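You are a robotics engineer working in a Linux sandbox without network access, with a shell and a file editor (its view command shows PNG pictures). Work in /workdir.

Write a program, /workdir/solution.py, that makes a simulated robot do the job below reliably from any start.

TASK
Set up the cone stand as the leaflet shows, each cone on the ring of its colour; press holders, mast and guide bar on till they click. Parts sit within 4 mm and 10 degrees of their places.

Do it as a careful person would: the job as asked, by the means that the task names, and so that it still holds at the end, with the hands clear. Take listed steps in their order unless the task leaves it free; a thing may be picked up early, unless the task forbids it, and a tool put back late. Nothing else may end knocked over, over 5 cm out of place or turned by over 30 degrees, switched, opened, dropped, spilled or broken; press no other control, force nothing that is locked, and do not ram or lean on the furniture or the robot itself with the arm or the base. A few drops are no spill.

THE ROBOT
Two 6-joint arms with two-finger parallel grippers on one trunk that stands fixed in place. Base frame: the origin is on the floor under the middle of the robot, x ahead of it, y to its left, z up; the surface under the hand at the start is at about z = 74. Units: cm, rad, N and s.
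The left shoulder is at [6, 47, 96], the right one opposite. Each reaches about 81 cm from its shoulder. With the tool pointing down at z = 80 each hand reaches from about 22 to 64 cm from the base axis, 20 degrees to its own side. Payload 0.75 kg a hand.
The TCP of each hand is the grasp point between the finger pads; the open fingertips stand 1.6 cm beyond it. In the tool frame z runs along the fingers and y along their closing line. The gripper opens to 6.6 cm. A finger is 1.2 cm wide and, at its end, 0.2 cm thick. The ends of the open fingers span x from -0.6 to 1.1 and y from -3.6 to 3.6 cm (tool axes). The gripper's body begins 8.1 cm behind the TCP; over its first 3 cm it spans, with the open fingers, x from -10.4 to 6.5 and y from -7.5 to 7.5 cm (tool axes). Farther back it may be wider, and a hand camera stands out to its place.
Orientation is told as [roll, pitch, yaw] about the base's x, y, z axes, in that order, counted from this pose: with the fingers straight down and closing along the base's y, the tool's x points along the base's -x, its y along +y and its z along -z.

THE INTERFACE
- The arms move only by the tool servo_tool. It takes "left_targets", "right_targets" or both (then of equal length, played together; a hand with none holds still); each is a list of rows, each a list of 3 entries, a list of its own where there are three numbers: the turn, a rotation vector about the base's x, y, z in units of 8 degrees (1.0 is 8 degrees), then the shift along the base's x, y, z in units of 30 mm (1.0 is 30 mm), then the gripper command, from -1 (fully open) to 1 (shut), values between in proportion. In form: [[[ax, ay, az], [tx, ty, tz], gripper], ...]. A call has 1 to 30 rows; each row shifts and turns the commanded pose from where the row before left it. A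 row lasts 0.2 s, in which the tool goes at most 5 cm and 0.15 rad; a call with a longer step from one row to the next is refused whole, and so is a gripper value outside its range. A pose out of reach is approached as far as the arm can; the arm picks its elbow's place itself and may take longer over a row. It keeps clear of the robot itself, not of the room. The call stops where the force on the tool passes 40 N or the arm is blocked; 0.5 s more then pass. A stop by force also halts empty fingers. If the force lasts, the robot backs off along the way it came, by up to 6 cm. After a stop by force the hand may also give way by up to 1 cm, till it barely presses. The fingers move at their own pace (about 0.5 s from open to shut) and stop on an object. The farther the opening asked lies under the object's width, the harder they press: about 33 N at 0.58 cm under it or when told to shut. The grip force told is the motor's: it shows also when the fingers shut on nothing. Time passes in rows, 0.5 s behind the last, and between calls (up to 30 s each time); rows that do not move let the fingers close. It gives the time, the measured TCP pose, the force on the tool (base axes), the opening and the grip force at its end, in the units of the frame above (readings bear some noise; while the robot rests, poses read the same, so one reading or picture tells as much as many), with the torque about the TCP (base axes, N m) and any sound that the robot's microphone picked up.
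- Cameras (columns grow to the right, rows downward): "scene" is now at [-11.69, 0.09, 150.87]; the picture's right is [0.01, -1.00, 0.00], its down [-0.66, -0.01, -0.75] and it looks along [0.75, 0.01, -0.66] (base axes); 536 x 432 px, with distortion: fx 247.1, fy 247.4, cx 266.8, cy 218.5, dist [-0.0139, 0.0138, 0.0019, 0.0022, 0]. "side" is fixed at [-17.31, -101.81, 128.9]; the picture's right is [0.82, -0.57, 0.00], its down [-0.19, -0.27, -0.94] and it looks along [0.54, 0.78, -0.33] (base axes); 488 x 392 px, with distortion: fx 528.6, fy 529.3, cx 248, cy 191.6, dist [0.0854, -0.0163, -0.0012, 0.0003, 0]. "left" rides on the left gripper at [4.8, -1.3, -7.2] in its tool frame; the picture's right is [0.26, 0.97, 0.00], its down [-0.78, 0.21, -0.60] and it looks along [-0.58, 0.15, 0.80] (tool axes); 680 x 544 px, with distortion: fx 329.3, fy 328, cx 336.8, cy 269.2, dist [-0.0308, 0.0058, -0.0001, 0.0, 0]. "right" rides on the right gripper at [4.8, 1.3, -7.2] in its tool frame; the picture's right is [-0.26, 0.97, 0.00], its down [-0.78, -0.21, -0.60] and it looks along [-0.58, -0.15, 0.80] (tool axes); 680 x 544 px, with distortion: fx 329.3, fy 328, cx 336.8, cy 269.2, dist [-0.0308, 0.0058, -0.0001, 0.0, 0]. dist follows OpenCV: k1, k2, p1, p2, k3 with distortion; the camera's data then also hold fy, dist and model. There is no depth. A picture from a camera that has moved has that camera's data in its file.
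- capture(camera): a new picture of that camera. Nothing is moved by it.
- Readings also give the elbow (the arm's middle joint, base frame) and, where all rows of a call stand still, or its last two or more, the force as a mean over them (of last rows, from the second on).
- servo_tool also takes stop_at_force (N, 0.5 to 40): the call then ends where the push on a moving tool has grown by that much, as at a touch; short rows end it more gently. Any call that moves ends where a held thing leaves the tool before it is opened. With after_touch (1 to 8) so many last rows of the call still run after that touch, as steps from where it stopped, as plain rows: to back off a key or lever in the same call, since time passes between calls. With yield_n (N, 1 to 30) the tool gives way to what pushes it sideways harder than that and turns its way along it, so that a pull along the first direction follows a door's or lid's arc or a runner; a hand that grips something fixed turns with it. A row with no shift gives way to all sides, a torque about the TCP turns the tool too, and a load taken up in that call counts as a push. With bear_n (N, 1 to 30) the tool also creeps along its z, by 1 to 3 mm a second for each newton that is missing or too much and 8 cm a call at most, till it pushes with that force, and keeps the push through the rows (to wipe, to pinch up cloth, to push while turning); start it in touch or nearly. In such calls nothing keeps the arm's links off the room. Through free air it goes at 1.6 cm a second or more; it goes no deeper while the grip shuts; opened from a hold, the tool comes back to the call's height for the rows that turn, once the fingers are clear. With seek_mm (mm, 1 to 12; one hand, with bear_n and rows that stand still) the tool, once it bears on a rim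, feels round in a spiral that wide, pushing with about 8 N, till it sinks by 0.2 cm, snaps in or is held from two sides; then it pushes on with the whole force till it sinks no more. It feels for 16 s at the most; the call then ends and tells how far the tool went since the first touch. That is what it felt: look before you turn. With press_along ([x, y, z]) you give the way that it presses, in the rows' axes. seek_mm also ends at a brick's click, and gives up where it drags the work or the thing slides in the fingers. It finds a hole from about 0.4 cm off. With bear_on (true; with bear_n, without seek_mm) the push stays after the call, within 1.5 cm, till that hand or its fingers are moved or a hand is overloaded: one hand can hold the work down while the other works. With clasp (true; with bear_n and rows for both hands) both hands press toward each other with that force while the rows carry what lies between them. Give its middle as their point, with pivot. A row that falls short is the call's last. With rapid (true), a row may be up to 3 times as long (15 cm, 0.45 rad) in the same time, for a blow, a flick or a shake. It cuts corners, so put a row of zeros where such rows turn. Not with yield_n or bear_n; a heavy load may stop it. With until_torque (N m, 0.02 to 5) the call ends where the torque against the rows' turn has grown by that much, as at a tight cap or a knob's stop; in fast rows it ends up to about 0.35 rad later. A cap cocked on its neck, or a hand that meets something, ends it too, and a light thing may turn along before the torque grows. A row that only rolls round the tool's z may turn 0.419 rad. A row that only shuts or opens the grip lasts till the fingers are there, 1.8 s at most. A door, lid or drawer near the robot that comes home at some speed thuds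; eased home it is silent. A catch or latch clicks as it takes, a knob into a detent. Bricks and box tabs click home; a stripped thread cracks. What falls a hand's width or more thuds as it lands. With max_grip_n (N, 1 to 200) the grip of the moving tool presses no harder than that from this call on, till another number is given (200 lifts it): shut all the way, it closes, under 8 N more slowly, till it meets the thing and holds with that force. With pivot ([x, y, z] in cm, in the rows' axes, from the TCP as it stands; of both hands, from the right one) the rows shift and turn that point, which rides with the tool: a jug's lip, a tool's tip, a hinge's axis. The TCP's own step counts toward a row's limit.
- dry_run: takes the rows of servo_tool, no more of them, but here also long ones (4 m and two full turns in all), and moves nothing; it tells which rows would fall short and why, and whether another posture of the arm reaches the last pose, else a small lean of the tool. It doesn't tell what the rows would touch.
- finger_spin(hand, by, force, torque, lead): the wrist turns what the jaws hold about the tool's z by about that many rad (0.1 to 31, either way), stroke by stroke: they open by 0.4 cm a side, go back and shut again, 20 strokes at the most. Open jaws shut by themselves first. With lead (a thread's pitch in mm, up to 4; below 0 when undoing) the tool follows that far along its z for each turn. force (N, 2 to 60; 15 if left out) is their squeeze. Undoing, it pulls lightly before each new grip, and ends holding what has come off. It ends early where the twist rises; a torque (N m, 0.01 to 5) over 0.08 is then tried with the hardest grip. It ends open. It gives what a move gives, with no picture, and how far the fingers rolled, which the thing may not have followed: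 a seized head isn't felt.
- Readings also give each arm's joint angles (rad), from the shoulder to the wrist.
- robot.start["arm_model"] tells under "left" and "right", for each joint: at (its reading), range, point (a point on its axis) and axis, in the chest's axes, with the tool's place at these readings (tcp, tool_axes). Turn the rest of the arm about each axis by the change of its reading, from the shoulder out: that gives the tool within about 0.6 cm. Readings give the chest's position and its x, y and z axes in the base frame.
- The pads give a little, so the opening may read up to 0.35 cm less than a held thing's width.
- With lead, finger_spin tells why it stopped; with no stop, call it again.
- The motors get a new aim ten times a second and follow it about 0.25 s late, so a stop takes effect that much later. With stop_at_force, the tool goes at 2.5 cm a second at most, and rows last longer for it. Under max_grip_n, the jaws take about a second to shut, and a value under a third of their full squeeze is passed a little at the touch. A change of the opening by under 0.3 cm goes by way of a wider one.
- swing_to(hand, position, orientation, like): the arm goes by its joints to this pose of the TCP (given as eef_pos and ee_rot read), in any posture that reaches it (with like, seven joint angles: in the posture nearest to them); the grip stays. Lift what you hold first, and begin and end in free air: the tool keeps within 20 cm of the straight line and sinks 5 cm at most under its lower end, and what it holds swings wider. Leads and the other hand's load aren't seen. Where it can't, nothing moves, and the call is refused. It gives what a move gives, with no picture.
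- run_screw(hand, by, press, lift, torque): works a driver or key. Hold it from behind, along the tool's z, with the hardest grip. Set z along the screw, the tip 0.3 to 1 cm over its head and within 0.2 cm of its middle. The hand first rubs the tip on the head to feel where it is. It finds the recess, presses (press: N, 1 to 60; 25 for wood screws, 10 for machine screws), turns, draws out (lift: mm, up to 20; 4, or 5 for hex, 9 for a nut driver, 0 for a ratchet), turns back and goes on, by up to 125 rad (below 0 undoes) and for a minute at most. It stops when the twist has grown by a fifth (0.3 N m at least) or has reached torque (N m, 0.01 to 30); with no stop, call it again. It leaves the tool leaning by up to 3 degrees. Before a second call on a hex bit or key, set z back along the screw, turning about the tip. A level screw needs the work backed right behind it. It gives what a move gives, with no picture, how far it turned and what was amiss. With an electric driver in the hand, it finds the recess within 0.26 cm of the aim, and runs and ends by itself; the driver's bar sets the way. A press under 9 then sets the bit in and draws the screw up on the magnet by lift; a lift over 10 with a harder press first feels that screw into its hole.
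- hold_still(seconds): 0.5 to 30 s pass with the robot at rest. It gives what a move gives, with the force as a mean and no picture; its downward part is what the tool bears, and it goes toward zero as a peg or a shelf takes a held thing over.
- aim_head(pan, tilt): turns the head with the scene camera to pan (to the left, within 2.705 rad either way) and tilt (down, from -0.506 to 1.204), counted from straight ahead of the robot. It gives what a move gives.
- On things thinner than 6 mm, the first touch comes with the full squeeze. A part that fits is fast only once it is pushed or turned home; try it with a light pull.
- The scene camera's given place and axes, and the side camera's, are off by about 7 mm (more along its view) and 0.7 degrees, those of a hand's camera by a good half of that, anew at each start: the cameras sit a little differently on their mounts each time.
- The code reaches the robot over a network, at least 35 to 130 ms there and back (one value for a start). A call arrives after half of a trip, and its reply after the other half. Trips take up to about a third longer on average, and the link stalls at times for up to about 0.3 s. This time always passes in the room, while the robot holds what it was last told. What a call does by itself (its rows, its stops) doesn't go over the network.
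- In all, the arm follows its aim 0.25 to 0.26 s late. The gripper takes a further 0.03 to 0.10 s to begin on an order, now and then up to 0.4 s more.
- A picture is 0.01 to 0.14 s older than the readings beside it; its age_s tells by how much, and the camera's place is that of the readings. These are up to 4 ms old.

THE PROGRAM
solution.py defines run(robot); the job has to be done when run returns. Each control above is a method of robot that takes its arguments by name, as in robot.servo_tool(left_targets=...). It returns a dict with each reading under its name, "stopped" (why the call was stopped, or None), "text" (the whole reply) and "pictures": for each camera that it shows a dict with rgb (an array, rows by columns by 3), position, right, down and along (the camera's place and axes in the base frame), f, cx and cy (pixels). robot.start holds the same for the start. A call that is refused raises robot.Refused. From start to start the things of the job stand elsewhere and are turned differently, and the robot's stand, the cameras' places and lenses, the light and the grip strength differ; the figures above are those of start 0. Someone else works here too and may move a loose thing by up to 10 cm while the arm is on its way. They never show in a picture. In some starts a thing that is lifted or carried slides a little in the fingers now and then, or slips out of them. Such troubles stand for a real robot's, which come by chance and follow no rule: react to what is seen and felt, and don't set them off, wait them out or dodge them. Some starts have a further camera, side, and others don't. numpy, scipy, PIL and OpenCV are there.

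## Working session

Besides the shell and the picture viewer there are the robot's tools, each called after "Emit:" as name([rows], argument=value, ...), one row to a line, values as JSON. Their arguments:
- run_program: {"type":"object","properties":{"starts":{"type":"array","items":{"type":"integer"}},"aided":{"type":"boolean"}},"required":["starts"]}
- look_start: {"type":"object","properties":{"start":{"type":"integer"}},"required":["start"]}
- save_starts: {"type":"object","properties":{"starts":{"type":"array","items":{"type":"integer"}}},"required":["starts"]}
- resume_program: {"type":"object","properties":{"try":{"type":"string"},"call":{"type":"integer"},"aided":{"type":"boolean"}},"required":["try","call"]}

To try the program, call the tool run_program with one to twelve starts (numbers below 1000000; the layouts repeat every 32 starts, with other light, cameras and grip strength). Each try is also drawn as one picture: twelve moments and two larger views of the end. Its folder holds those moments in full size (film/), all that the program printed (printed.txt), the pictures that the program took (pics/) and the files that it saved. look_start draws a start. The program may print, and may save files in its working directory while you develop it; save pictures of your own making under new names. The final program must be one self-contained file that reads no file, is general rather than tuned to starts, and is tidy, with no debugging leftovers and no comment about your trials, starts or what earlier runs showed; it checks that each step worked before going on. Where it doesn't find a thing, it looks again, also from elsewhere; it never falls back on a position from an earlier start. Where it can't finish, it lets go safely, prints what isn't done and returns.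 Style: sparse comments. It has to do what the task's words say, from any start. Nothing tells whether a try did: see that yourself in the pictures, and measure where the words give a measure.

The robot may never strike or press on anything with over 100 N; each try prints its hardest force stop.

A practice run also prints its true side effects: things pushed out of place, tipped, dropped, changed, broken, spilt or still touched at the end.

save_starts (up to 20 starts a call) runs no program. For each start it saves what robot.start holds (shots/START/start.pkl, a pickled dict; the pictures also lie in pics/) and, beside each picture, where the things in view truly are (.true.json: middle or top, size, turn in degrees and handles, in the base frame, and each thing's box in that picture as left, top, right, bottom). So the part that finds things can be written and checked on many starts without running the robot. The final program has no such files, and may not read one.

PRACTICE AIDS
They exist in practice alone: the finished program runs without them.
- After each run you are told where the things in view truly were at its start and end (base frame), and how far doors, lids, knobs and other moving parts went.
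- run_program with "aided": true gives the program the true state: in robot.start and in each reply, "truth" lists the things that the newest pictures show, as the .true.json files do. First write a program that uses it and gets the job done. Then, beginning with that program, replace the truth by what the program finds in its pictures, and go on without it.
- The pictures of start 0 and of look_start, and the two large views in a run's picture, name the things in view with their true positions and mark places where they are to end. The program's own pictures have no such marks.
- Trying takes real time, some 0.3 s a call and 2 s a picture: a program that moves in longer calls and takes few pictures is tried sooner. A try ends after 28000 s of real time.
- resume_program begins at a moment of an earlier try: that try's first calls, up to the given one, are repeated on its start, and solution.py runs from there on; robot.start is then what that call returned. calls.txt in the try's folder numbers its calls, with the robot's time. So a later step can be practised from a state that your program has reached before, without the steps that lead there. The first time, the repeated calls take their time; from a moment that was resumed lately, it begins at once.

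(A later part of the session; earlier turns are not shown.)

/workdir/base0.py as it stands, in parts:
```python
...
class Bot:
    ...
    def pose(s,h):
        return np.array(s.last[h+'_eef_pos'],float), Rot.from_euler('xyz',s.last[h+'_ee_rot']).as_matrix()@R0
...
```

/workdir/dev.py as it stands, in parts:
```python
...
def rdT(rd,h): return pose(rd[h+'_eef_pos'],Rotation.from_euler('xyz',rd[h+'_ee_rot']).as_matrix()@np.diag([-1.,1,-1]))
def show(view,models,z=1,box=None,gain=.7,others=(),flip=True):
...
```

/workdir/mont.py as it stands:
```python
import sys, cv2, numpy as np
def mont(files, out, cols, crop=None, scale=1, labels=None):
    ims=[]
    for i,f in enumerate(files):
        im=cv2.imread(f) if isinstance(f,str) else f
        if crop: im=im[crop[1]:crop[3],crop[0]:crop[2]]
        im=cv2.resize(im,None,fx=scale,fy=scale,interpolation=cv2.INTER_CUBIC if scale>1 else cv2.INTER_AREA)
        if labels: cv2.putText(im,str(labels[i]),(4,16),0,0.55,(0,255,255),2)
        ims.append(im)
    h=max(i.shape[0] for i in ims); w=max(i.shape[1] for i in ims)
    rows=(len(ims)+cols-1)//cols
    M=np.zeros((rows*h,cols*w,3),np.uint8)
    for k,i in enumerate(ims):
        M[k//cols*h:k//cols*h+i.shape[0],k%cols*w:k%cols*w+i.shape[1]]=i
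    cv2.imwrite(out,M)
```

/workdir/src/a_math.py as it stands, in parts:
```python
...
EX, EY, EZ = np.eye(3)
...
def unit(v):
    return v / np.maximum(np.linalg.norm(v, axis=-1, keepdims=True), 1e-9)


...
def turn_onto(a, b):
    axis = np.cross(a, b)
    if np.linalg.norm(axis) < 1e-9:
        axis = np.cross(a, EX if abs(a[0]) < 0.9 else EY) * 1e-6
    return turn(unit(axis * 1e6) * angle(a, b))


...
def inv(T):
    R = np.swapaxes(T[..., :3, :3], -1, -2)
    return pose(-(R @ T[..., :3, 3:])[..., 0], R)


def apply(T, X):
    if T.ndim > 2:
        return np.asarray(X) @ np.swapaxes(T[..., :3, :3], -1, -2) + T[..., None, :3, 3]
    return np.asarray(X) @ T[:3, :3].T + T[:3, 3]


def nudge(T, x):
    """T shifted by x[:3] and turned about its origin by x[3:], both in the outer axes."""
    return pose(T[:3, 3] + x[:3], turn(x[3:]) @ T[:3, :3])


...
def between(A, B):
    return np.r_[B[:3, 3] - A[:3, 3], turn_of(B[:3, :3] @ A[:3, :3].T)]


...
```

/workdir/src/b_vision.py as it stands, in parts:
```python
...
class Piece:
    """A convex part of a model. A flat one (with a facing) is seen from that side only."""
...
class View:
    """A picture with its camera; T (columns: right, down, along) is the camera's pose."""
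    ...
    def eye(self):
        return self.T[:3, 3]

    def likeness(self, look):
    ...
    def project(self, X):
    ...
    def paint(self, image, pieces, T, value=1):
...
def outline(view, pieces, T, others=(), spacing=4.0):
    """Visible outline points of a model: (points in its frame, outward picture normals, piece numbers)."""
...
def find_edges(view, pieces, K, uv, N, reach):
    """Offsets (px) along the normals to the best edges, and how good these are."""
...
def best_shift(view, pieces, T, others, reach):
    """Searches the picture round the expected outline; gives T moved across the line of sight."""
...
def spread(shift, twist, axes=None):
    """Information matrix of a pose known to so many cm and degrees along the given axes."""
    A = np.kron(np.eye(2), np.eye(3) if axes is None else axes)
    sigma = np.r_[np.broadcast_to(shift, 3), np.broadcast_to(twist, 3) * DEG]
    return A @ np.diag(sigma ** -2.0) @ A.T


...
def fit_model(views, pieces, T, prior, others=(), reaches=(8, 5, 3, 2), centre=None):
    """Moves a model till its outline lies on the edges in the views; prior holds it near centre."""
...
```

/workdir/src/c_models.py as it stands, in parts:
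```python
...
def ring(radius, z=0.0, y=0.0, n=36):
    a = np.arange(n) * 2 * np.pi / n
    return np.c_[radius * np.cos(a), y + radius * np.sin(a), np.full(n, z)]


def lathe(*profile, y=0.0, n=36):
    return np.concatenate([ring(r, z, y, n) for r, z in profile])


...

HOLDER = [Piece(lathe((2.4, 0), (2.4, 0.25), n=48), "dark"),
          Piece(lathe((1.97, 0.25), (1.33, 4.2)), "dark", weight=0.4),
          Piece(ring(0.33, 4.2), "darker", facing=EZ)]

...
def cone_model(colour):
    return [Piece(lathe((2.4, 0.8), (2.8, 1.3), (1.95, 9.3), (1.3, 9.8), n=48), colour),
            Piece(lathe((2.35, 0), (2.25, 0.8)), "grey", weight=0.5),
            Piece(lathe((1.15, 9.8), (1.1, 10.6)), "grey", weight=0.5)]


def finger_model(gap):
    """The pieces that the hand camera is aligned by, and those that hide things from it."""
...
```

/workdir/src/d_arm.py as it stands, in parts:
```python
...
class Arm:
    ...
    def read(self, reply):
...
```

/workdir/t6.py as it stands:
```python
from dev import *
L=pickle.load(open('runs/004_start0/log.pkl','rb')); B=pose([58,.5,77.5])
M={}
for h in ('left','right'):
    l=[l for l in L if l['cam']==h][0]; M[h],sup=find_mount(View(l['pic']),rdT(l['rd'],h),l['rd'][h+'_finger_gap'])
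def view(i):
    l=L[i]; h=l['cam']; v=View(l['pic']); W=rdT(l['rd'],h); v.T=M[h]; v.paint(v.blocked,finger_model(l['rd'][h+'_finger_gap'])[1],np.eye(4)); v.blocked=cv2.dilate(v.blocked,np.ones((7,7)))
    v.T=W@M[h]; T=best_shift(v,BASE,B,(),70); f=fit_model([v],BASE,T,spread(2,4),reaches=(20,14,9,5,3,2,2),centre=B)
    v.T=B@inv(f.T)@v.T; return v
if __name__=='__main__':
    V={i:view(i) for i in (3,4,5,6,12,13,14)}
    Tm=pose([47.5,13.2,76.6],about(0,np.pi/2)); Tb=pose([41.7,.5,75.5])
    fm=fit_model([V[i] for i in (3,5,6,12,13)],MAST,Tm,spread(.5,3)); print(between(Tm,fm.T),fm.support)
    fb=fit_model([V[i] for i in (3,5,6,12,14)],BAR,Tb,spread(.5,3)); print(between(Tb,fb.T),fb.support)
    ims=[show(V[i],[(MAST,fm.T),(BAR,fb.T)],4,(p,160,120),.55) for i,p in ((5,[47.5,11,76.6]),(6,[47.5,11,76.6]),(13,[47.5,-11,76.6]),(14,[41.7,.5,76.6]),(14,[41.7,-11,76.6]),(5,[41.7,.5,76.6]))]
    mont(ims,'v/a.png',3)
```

View /workdir/v/a.png

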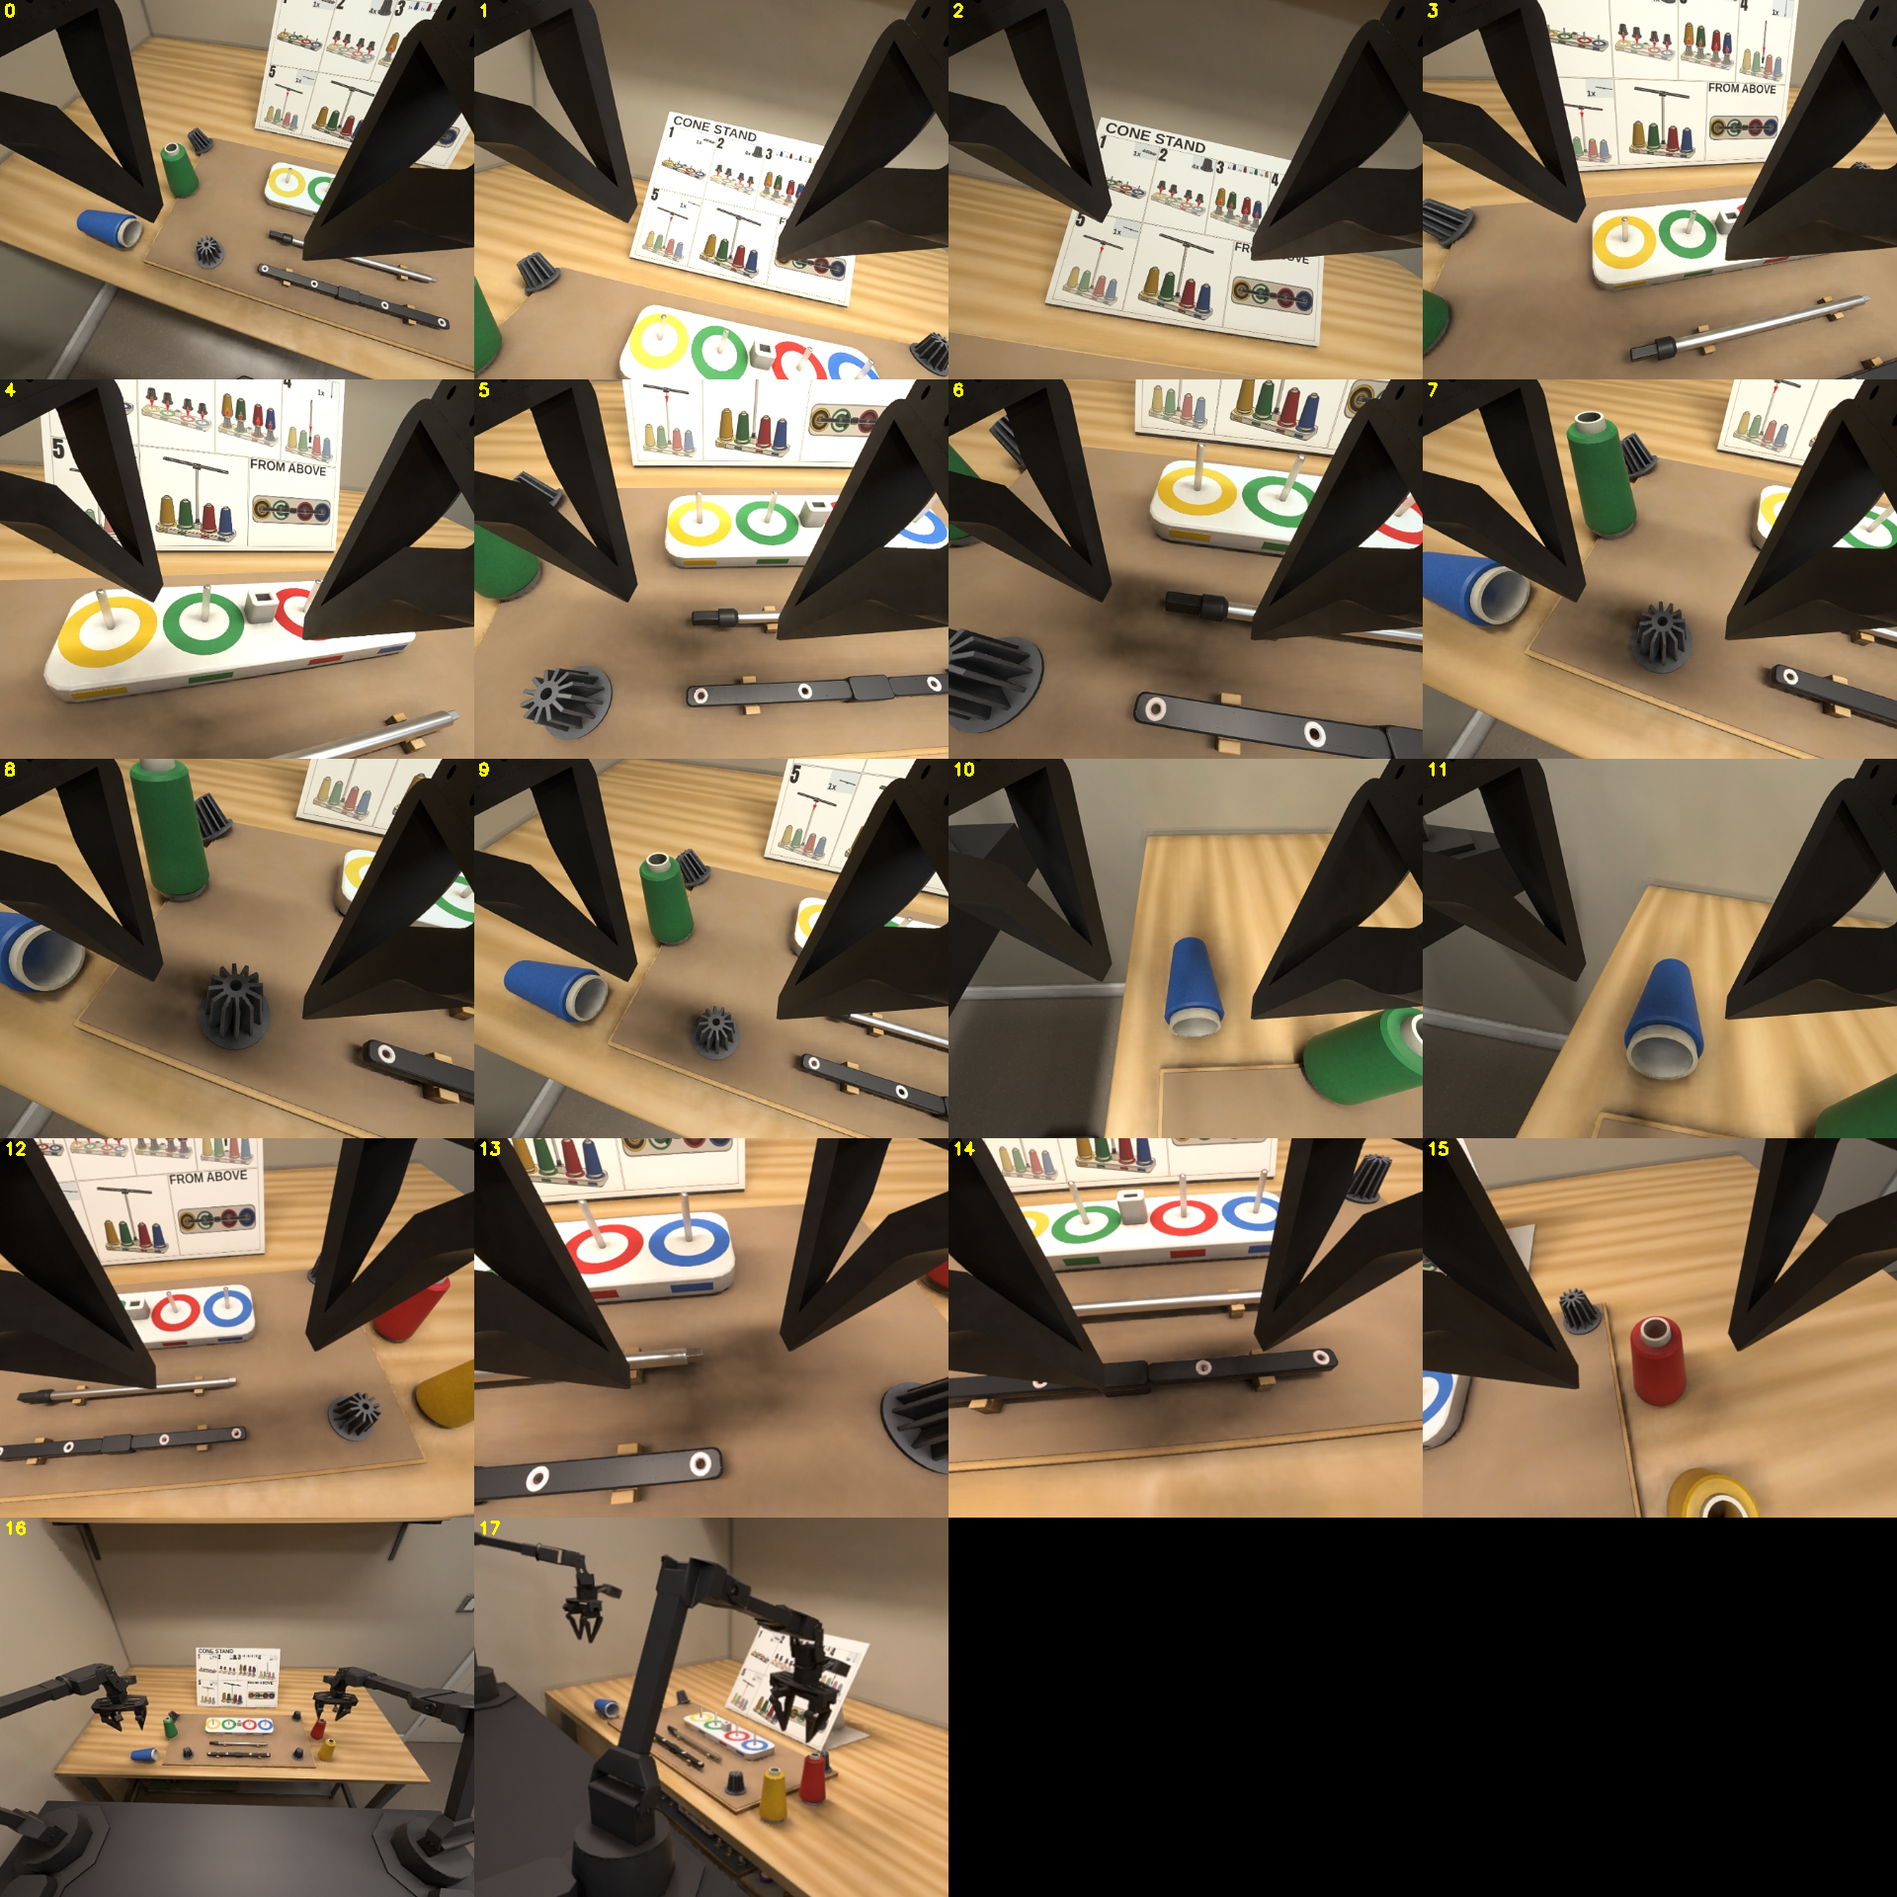

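```bash
cd /workdir; cat > t7.py <<'E'
from t6 import *
L8=pickle.load(open('runs/008_start0/log.pkl','rb'))
print([(i,l['tag']) for i,l in enumerate(L8)])
def v8(i):
    l=L8[i]; v=View(l['pic']); v.T=inv(l['tool'])@l['T']; v.paint(v.blocked,finger_model(l['gap'])[1],np.eye(4)); v.T=l['T']; return v
if __name__=='__main__':
    ims=[]
    V={i:view(i) for i in (5,6,7,8,9)}
    Th=pose([41.8,21.5,75.3]); f=fit_model([V[i] for i in (5,6,7,9)],HOLDER,best_shift(V[7],HOLDER,Th,(),20),spread(1,2)); print(f.T[:3,3],f.support)
    for i in (5,6,7): ims.append(show(V[i],[(HOLDER,f.T)],3,(apply(f.T,[0,0,2]),200,200),.5))
    for i in (5,7,9):
        v=v8(i); t=min([t for t in L8[i]['truth'] if t['name']=='cone holder'],key=lambda t:np.linalg.norm(np.array(t['centre'])-L8[i]['tool'][:3,3]))
        T=pose(np.array(t['centre'])-[0,0,2.1]); f=fit_model([v],HOLDER,T,spread(1,3)); print(i,t['centre'],apply(f.T,[0,0,2.1]),f.support)
        ims.append(show(v,[(HOLDER,f.T)],2,(t['centre'],300,300),.5))
    mont(ims,'v/a.png',3)
E
python3 t7.py
```

```text
[(0, 'cal'), (1, 'cal'), (2, 'cal'), (3, 'pre'), (4, 'pre'), (5, 'at'), (6, 'held'), (7, 'lift'), (8, 'over'), (9, 'over'), (10, 'over'), (11, 'down'), (12, 'down'), (13, 'end'), (14, 'after')]
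[42.11 22.73 75.79] 0.3558282208588957
5 [41.8, 21.5, 77.4] [41.81 21.52 77.42] 0.5903614457831325
7 [41.8, 21.6, 85.3] [41.8  21.56 85.25] 0.564625850340136
9 [58.1, 12.4, 84.5] [58.11 12.39 84.46] 0.5342465753424658
```

View /workdir/v/a.png

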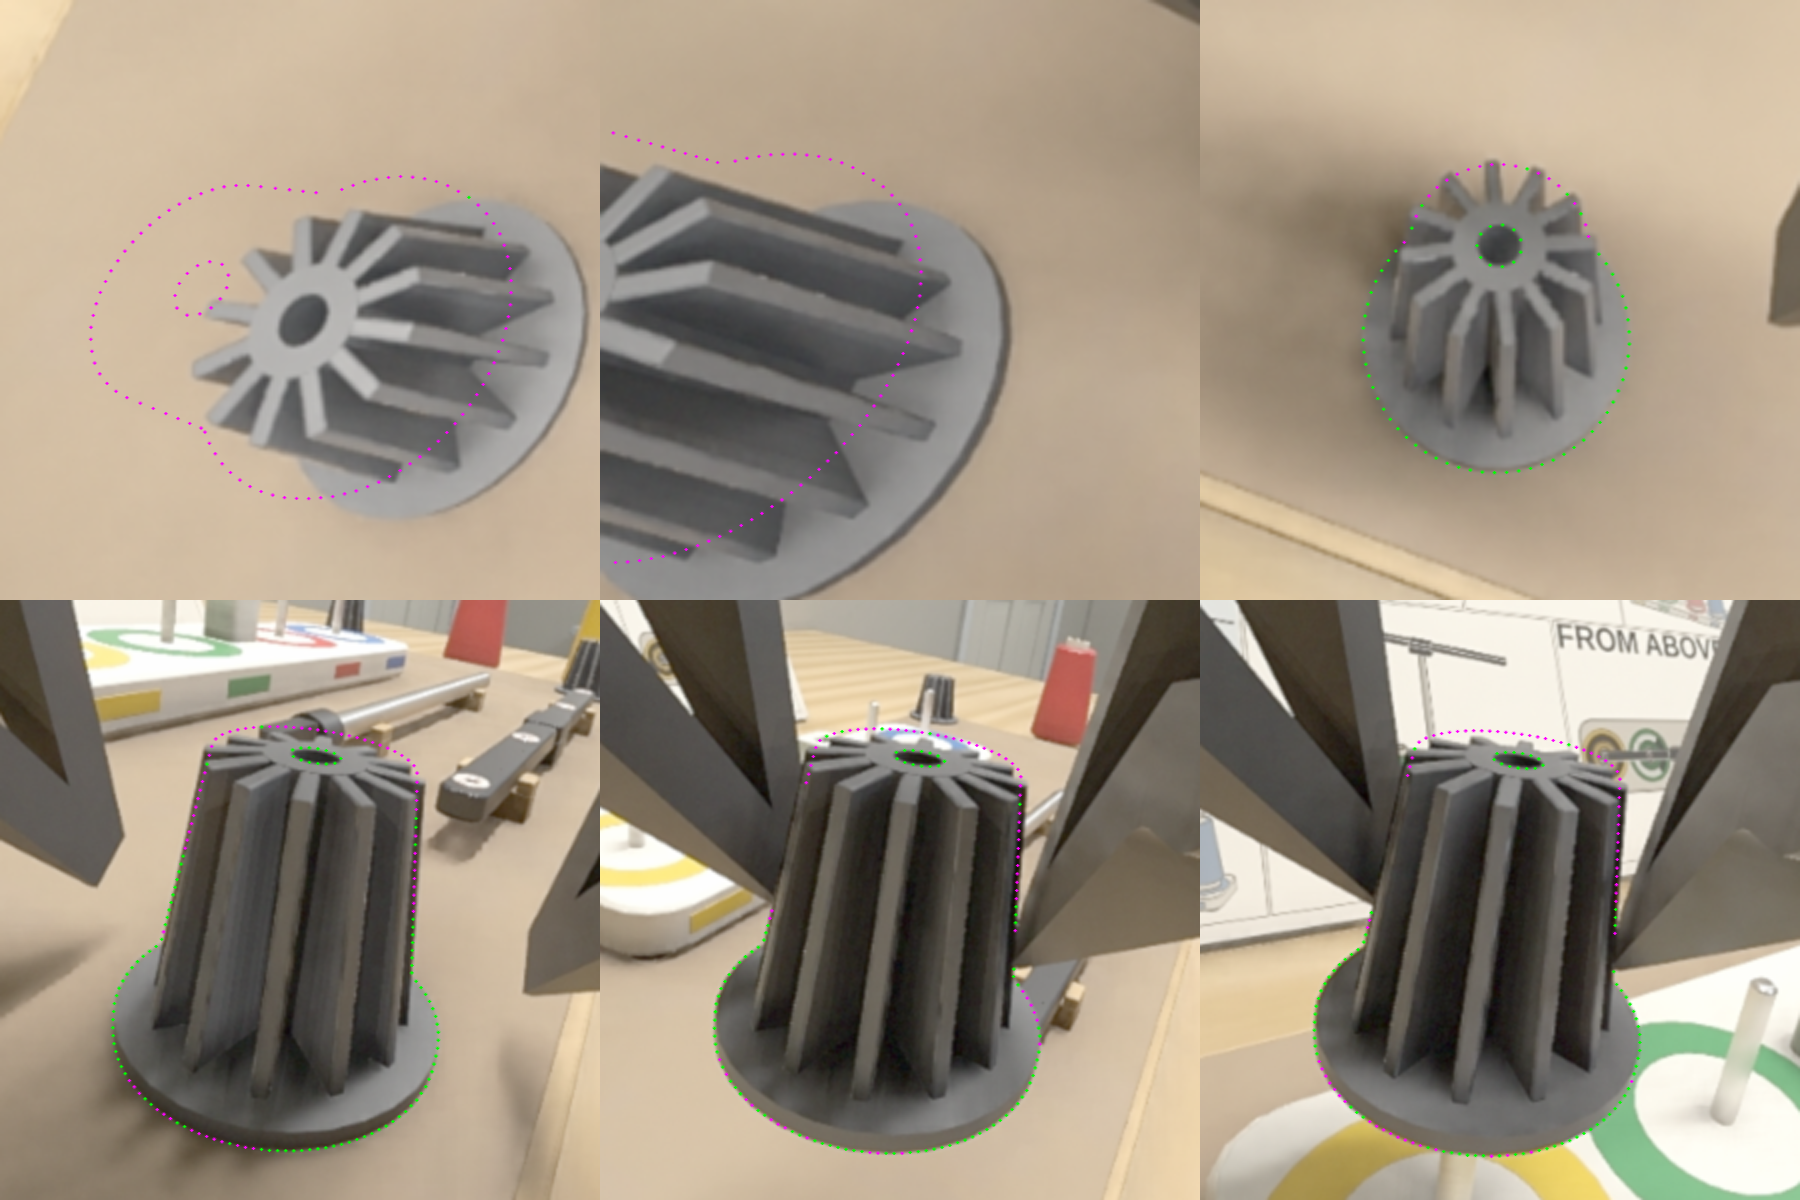

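```bash
cd /workdir; cat > shapefit.py <<'E'
from dev import *
def shapefit(groups, make, p0, sig, reaches=(6,4,3,2,2), verbose=True):
    """groups: list of [views, T, prior sigma(6), others]"""
    names=list(p0); p=np.array([p0[k] for k in names],float); s=np.array([sig.get(k,.3) for k in names]); pc=p.copy()
    Ts=[g[1] for g in groups]; C=list(Ts)
    for reach in reaches:
        pieces=make(dict(zip(names,p))); data=[]
        for gi,g in enumerate(groups):
            for v in g[0]:
                X,N,K=outline(v,pieces,Ts[gi],g[3] if len(g)>3 else (),2.5); uv=v.project(apply(Ts[gi],X)); off,q=find_edges(v,pieces,K,uv,N,reach); ok=q>.2
                data.append((gi,v,X[ok],(uv+N*off[:,None])[ok],K[ok],(q*np.array([pp.weight for pp in pieces])[K])[ok]))
        def res(x):
            pcs=make(dict(zip(names,x[:len(p)]))); out=[(x[:len(p)]-pc)/s]
            TT=[nudge(Ts[i],x[len(p)+6*i:len(p)+6*i+6]) for i in range(len(Ts))]
            out+=[between(C[i],TT[i])/np.array(groups[i][2]) for i in range(len(Ts))]
            for gi,v,X,goal,K,q in data:
                for k in np.unique(K):
                    P=v.project(apply(TT[gi],pcs[k].points)); E=ConvexHull(P).equations
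                    d=(goal[K==k]@E[:,:2].T+E[:,2]).max(1); out.append(np.sqrt(q[K==k])*d/np.sqrt(1+(d/(.4*reach))**2))
            return np.concatenate(out)
        r=least_squares(res,np.r_[p,np.zeros(6*len(Ts))],diff_step=None,max_nfev=6,x_scale='jac'); p=r.x[:len(p)]
        Ts=[nudge(Ts[i],r.x[len(p)+6*i:len(p)+6*i+6]) for i in range(len(Ts))]
        if verbose: print(reach,{k:round(float(x),3) for k,x in zip(names,p)},'rms',np.sqrt((r.fun**2).mean()).round(2),len(r.fun))
    return dict(zip(names,p)),Ts
E
cat > t8.py <<'E'
from t7 import *
from shapefit import *
def make(p):
    return [Piece(lathe((2.4,0),(2.4,p['t']),n=72),"dark"),Piece(lathe((p['r0'],p['t']),(p['r1'],p['h1']),(.7,4.2),n=48),"dark",weight=.4),Piece(ring(p['hole'],4.2),"darker",facing=EZ)]
G=[]
for i in (4,5,7,9,11,14):
    v=v8(i); t=min([t for t in L8[i]['truth'] if t['name']=='cone holder'],key=lambda t:np.linalg.norm(np.array(t['centre'])-L8[i]['tool'][:3,3]))
    T=pose(np.array(t['centre'])-[0,0,2.1]); T=best_shift(v,HOLDER,T,(),16); f=fit_model([v],HOLDER,T,spread(1,3)); G.append([[v],f.T,[1,1,1,.03,.03,.03]]); print(t['centre'],t['tilt'])
p,Ts=shapefit(G,make,dict(t=.25,r0=1.97,r1=1.35,h1=4.05,hole=.33),{})
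for T in Ts: print(apply(T,[0,0,2.1]),T[:3,2])
mont([show(g[0][0],[(make(p),T)],2,(apply(T,[0,0,2]),300,300),.5) for g,T in zip(G,Ts)],'v/a.png',3)
V={i:view(i) for i in (0,3,5,12,13)}
ims=[]
for i,c,col in ((7,[52.7,30.9,75.3],'green'),(8,[52.7,30.9,75.3],'green'),(15,[54.6,-34.8,74],'red')):
    l=L[i]; h=l['cam']; v=View(l['pic']); v.T=rdT(l['rd'],h)@M[h]; m=cone_model(col); T=best_shift(v,m,pose(c),(),70); f=fit_model([v],m,T,spread(3,5),reaches=(14,9,5,3,2))
    ims.append(show(v,[(m,f.T)],2,(apply(f.T,[0,0,5]),300,300),.6))
for i,c in ((9,(553,235)),(10,(358,220)),(11,(362,170))):
    l=L[i]; v=View(l['pic']); x0=int(np.clip(c[0]-100,0,480)); ims.append(show(v,[],3,(x0,c[1]-100,x0+200,c[1]+100),.6))
mont(ims,'v/b.png',3)
E
python3 t8.py
```

```text
[(0, 'cal'), (1, 'cal'), (2, 'cal'), (3, 'pre'), (4, 'pre'), (5, 'at'), (6, 'held'), (7, 'lift'), (8, 'over'), (9, 'over'), (10, 'over'), (11, 'down'), (12, 'down'), (13, 'end'), (14, 'after')]
[41.8, 21.5, 77.4] 0
[41.8, 21.5, 77.4] 0
[41.8, 21.6, 85.3] 1
[58.1, 12.4, 84.5] 0
[58.0, 12.5, 82.4] 0
[58.8, 12.3, 79.6] 0
6 {'t': 0.273, 'r0': 1.918, 'r1': 1.468, 'h1': 4.02, 'hole': 0.317} rms 0.48 1009
4 {'t': 0.277, 'r0': 1.921, 'r1': 1.47, 'h1': 4.031, 'hole': 0.317} rms 0.33 988
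3 {'t': 0.278, 'r0': 1.922, 'r1': 1.469, 'h1': 4.037, 'hole': 0.316} rms 0.24 973
2 {'t': 0.276, 'r0': 1.924, 'r1': 1.467, 'h1': 4.043, 'hole': 0.316} rms 0.19 953
2 {'t': 0.276, 'r0': 1.924, 'r1': 1.466, 'h1': 4.047, 'hole': 0.316} rms 0.19 944
[41.81 21.49 77.38] [-0.  0.  1.]
[41.81 21.5  77.39] [-0.  0.  1.]
[41.82 21.55 85.24] [ 0. -0.  1.]
[58.13 12.38 84.43] [-0.  0.  1.]
[57.98 12.49 82.39] [-0.01  0.    1.  ]
[58.75 12.3  79.57] [ 0. -0.  1.]
```

View /workdir/v/a.png

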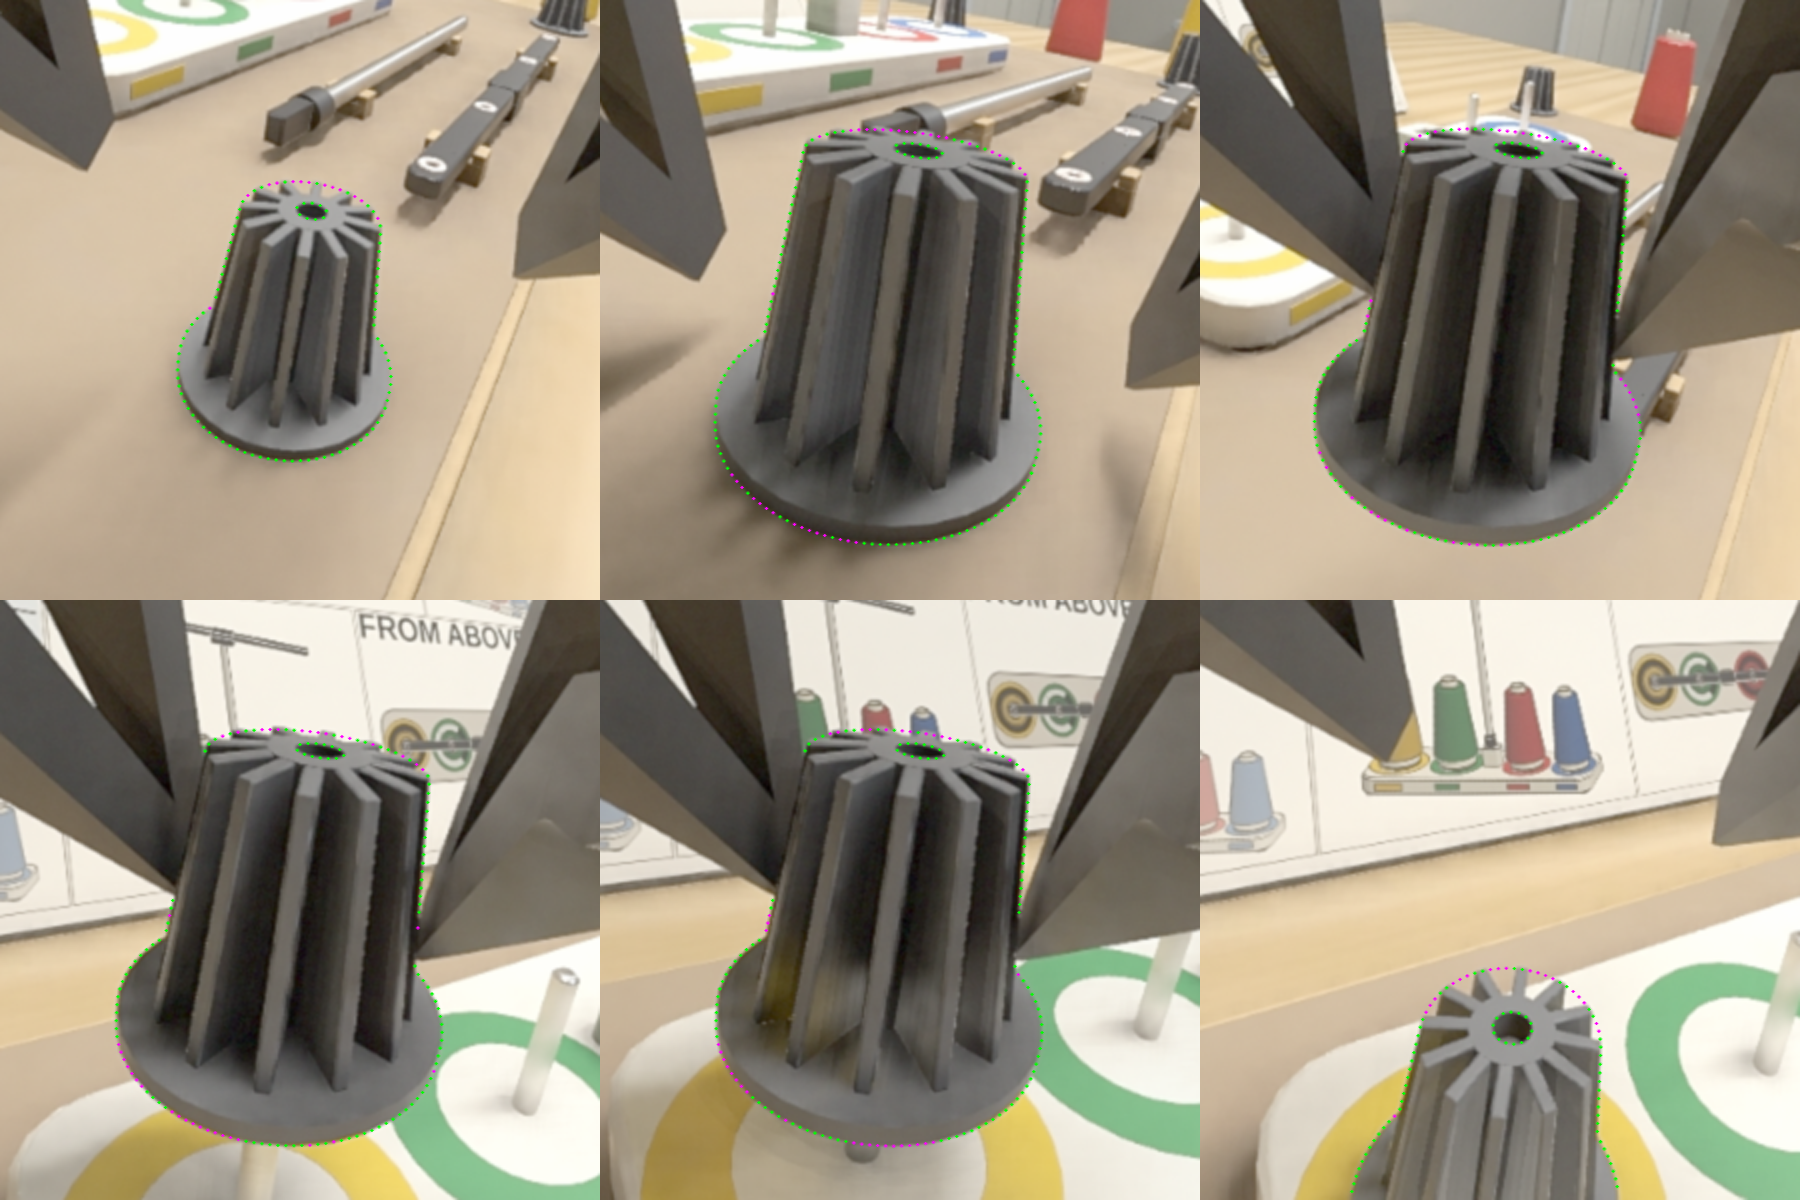

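View /workdir/v/b.png

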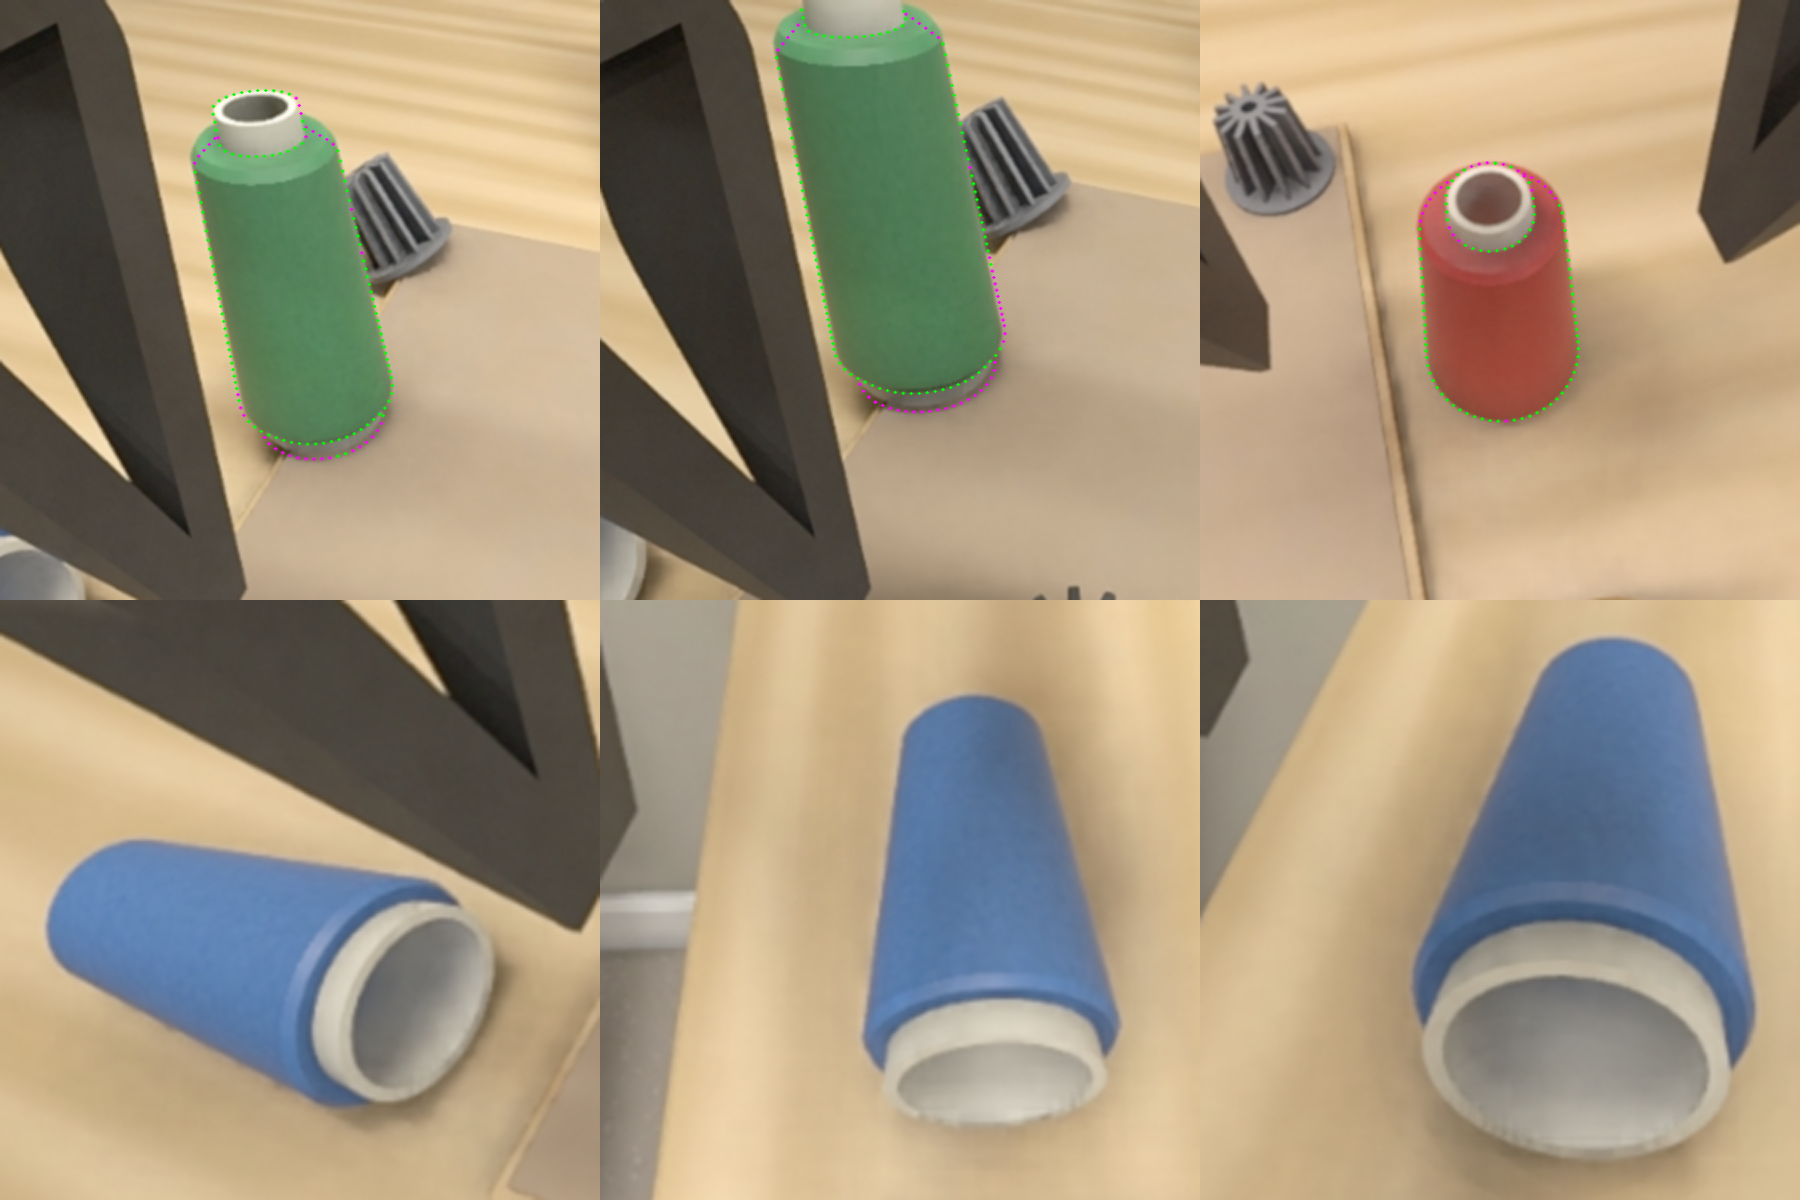

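```bash
cd /workdir; python3 - <<'E'
import re
s=open('src/c_models.py').read()
s=s.replace('''HOLDER = [Piece(lathe((2.4, 0), (2.4, 0.25), n=48), "dark"),
          Piece(lathe((1.97, 0.25), (1.33, 4.2)), "dark", weight=0.4),
          Piece(ring(0.33, 4.2), "darker", facing=EZ)]''','''HOLDER = [Piece(lathe((2.4, 0), (2.4, 0.28), n=48), "dark"),
          Piece(lathe((1.925, 0.28), (1.465, 4.05), (0.7, 4.2)), "dark", weight=0.4),
          Piece(ring(0.316, 4.2), "darker", facing=EZ)]''')
open('src/c_models.py','w').write(s)
E
cat > t9.py <<'E'
from t6 import *
from shapefit import *
def mk(col):
    def make(p):
        return [Piece(lathe((p['rb'],p['zb']),(p['rm'],p['zm']),(p['rt'],p['zt']),(p['rs'],p['zs']),n=48),'thread'),
            Piece(lathe((p['c0'],0),(p['c0']-.09,p['zb'])),"grey",weight=.7),Piece(lathe((p['c1']+.09,p['zs']),(p['c1'],10.6)),"grey",weight=.7),
            Piece(ring(p['i1'],10.6),'darker',facing=EZ),Piece(ring(p['i0'],0),'darker',facing=-EZ)]
    return make
G=[]
p0=dict(rb=2.55,zb=.8,rm=2.8,zm=1.2,rt=1.95,zt=9.3,rs=1.65,zs=9.7,c0=2.25,c1=1.1,i1=.85,i0=1.95)
for i,c,col,ax in ((7,[52.7,30.9,80.6],'green',EZ),(9,[52.7,30.9,80.6],'green',EZ),(0,[52.7,30.9,80.6],'green',EZ),(15,[54.6,-34.8,79.3],'red',EZ),(9,[40.7,39.7,76.3],'blue',[0.1,1,-.1]),(10,[40.7,39.7,76.3],'blue',[0.1,1,-.1]),(11,[40.7,39.7,76.3],'blue',[0.1,1,-.1]),(0,[40.7,39.7,76.3],'blue',[0.1,1,-.1])):
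    l=L[i]; h=l['cam']; v=View(l['pic']); v.T=M[h]; v.paint(v.blocked,finger_model(6.6)[1],np.eye(4)); v.T=rdT(l['rd'],h)@M[h]; v.maps or v.likeness('red'); v.maps['thread']=v.maps[col]; m=mk(col)(p0)
    T=pose(c,turn_onto(EZ,unit(np.array(ax,float))))@pose([0,0,-5.3]); T=best_shift(v,m,T,(),70); f=fit_model([v],m,T,spread(3,15),reaches=(20,14,14,9,9,5,3,2)); print(i,f.support,f.T[:3,3],f.T[:3,2])
    G.append([[v],f.T,[2,2,2,.1,.1,.1]])
p,Ts=shapefit(G,mk(''),p0,{'rm':.1},reaches=(5,4,3,2,2))
mont([show(g[0][0],[(mk('')(p),T)],2,(apply(T,[0,0,5]),240,240),.6) for g,T in zip(G,Ts)],'v/a.png',4)
E
python3 t9.py
```

```text
7 0.7878787878787878 [53.45 30.09 75.69] [-0.   -0.01  1.  ]
9 0.7734375 [53.55 30.31 75.59] [ 0.   -0.01  1.  ]
0 0.759493670886076 [54.2  30.38 75.84] [-0. -0.  1.]
15 0.762962962962963 [ 54.61 -35.49  73.85] [0.01 0.04 1.  ]
9 0.8098159509202454 [41.72 34.16 77.95] [ 0.06  0.99 -0.09]
10 0.7453416149068323 [41.08 34.65 77.26] [ 0.06  1.   -0.08]
11 0.7081339712918661 [41.03 34.14 77.57] [ 0.05  0.99 -0.09]
0 0.8058252427184466 [42.34 34.32 78.02] [ 0.04  1.   -0.09]
5 {'rb': 2.629, 'zb': 0.813, 'rm': 2.79, 'zm': 1.092, 'rt': 1.939, 'zt': 9.597, 'rs': 1.679, 'zs': 9.896, 'c0': 2.353, 'c1': 1.049, 'i1': 0.831, 'i0': 2.048} rms 0.27 1718
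4 {'rb': 2.631, 'zb': 0.816, 'rm': 2.791, 'zm': 1.087, 'rt': 1.938, 'zt': 9.603, 'rs': 1.682, 'zs': 9.895, 'c0': 2.351, 'c1': 1.05, 'i1': 0.833, 'i0': 2.048} rms 0.23 1716
3 {'rb': 2.63, 'zb': 0.818, 'rm': 2.789, 'zm': 1.091, 'rt': 1.939, 'zt': 9.603, 'rs': 1.682, 'zs': 9.897, 'c0': 2.348, 'c1': 1.053, 'i1': 0.834, 'i0': 2.047} rms 0.2 1713
2 {'rb': 2.618, 'zb': 0.817, 'rm': 2.785, 'zm': 1.097, 'rt': 1.935, 'zt': 9.605, 'rs': 1.683, 'zs': 9.898, 'c0': 2.342, 'c1': 1.052, 'i1': 0.832, 'i0': 2.042} rms 0.17 1701
2 {'rb': 2.621, 'zb': 0.817, 'rm': 2.786, 'zm': 1.1, 'rt': 1.936, 'zt': 9.608, 'rs': 1.685, 'zs': 9.898, 'c0': 2.344, 'c1': 1.053, 'i1': 0.833, 'i0': 2.043} rms 0.17 1697
```

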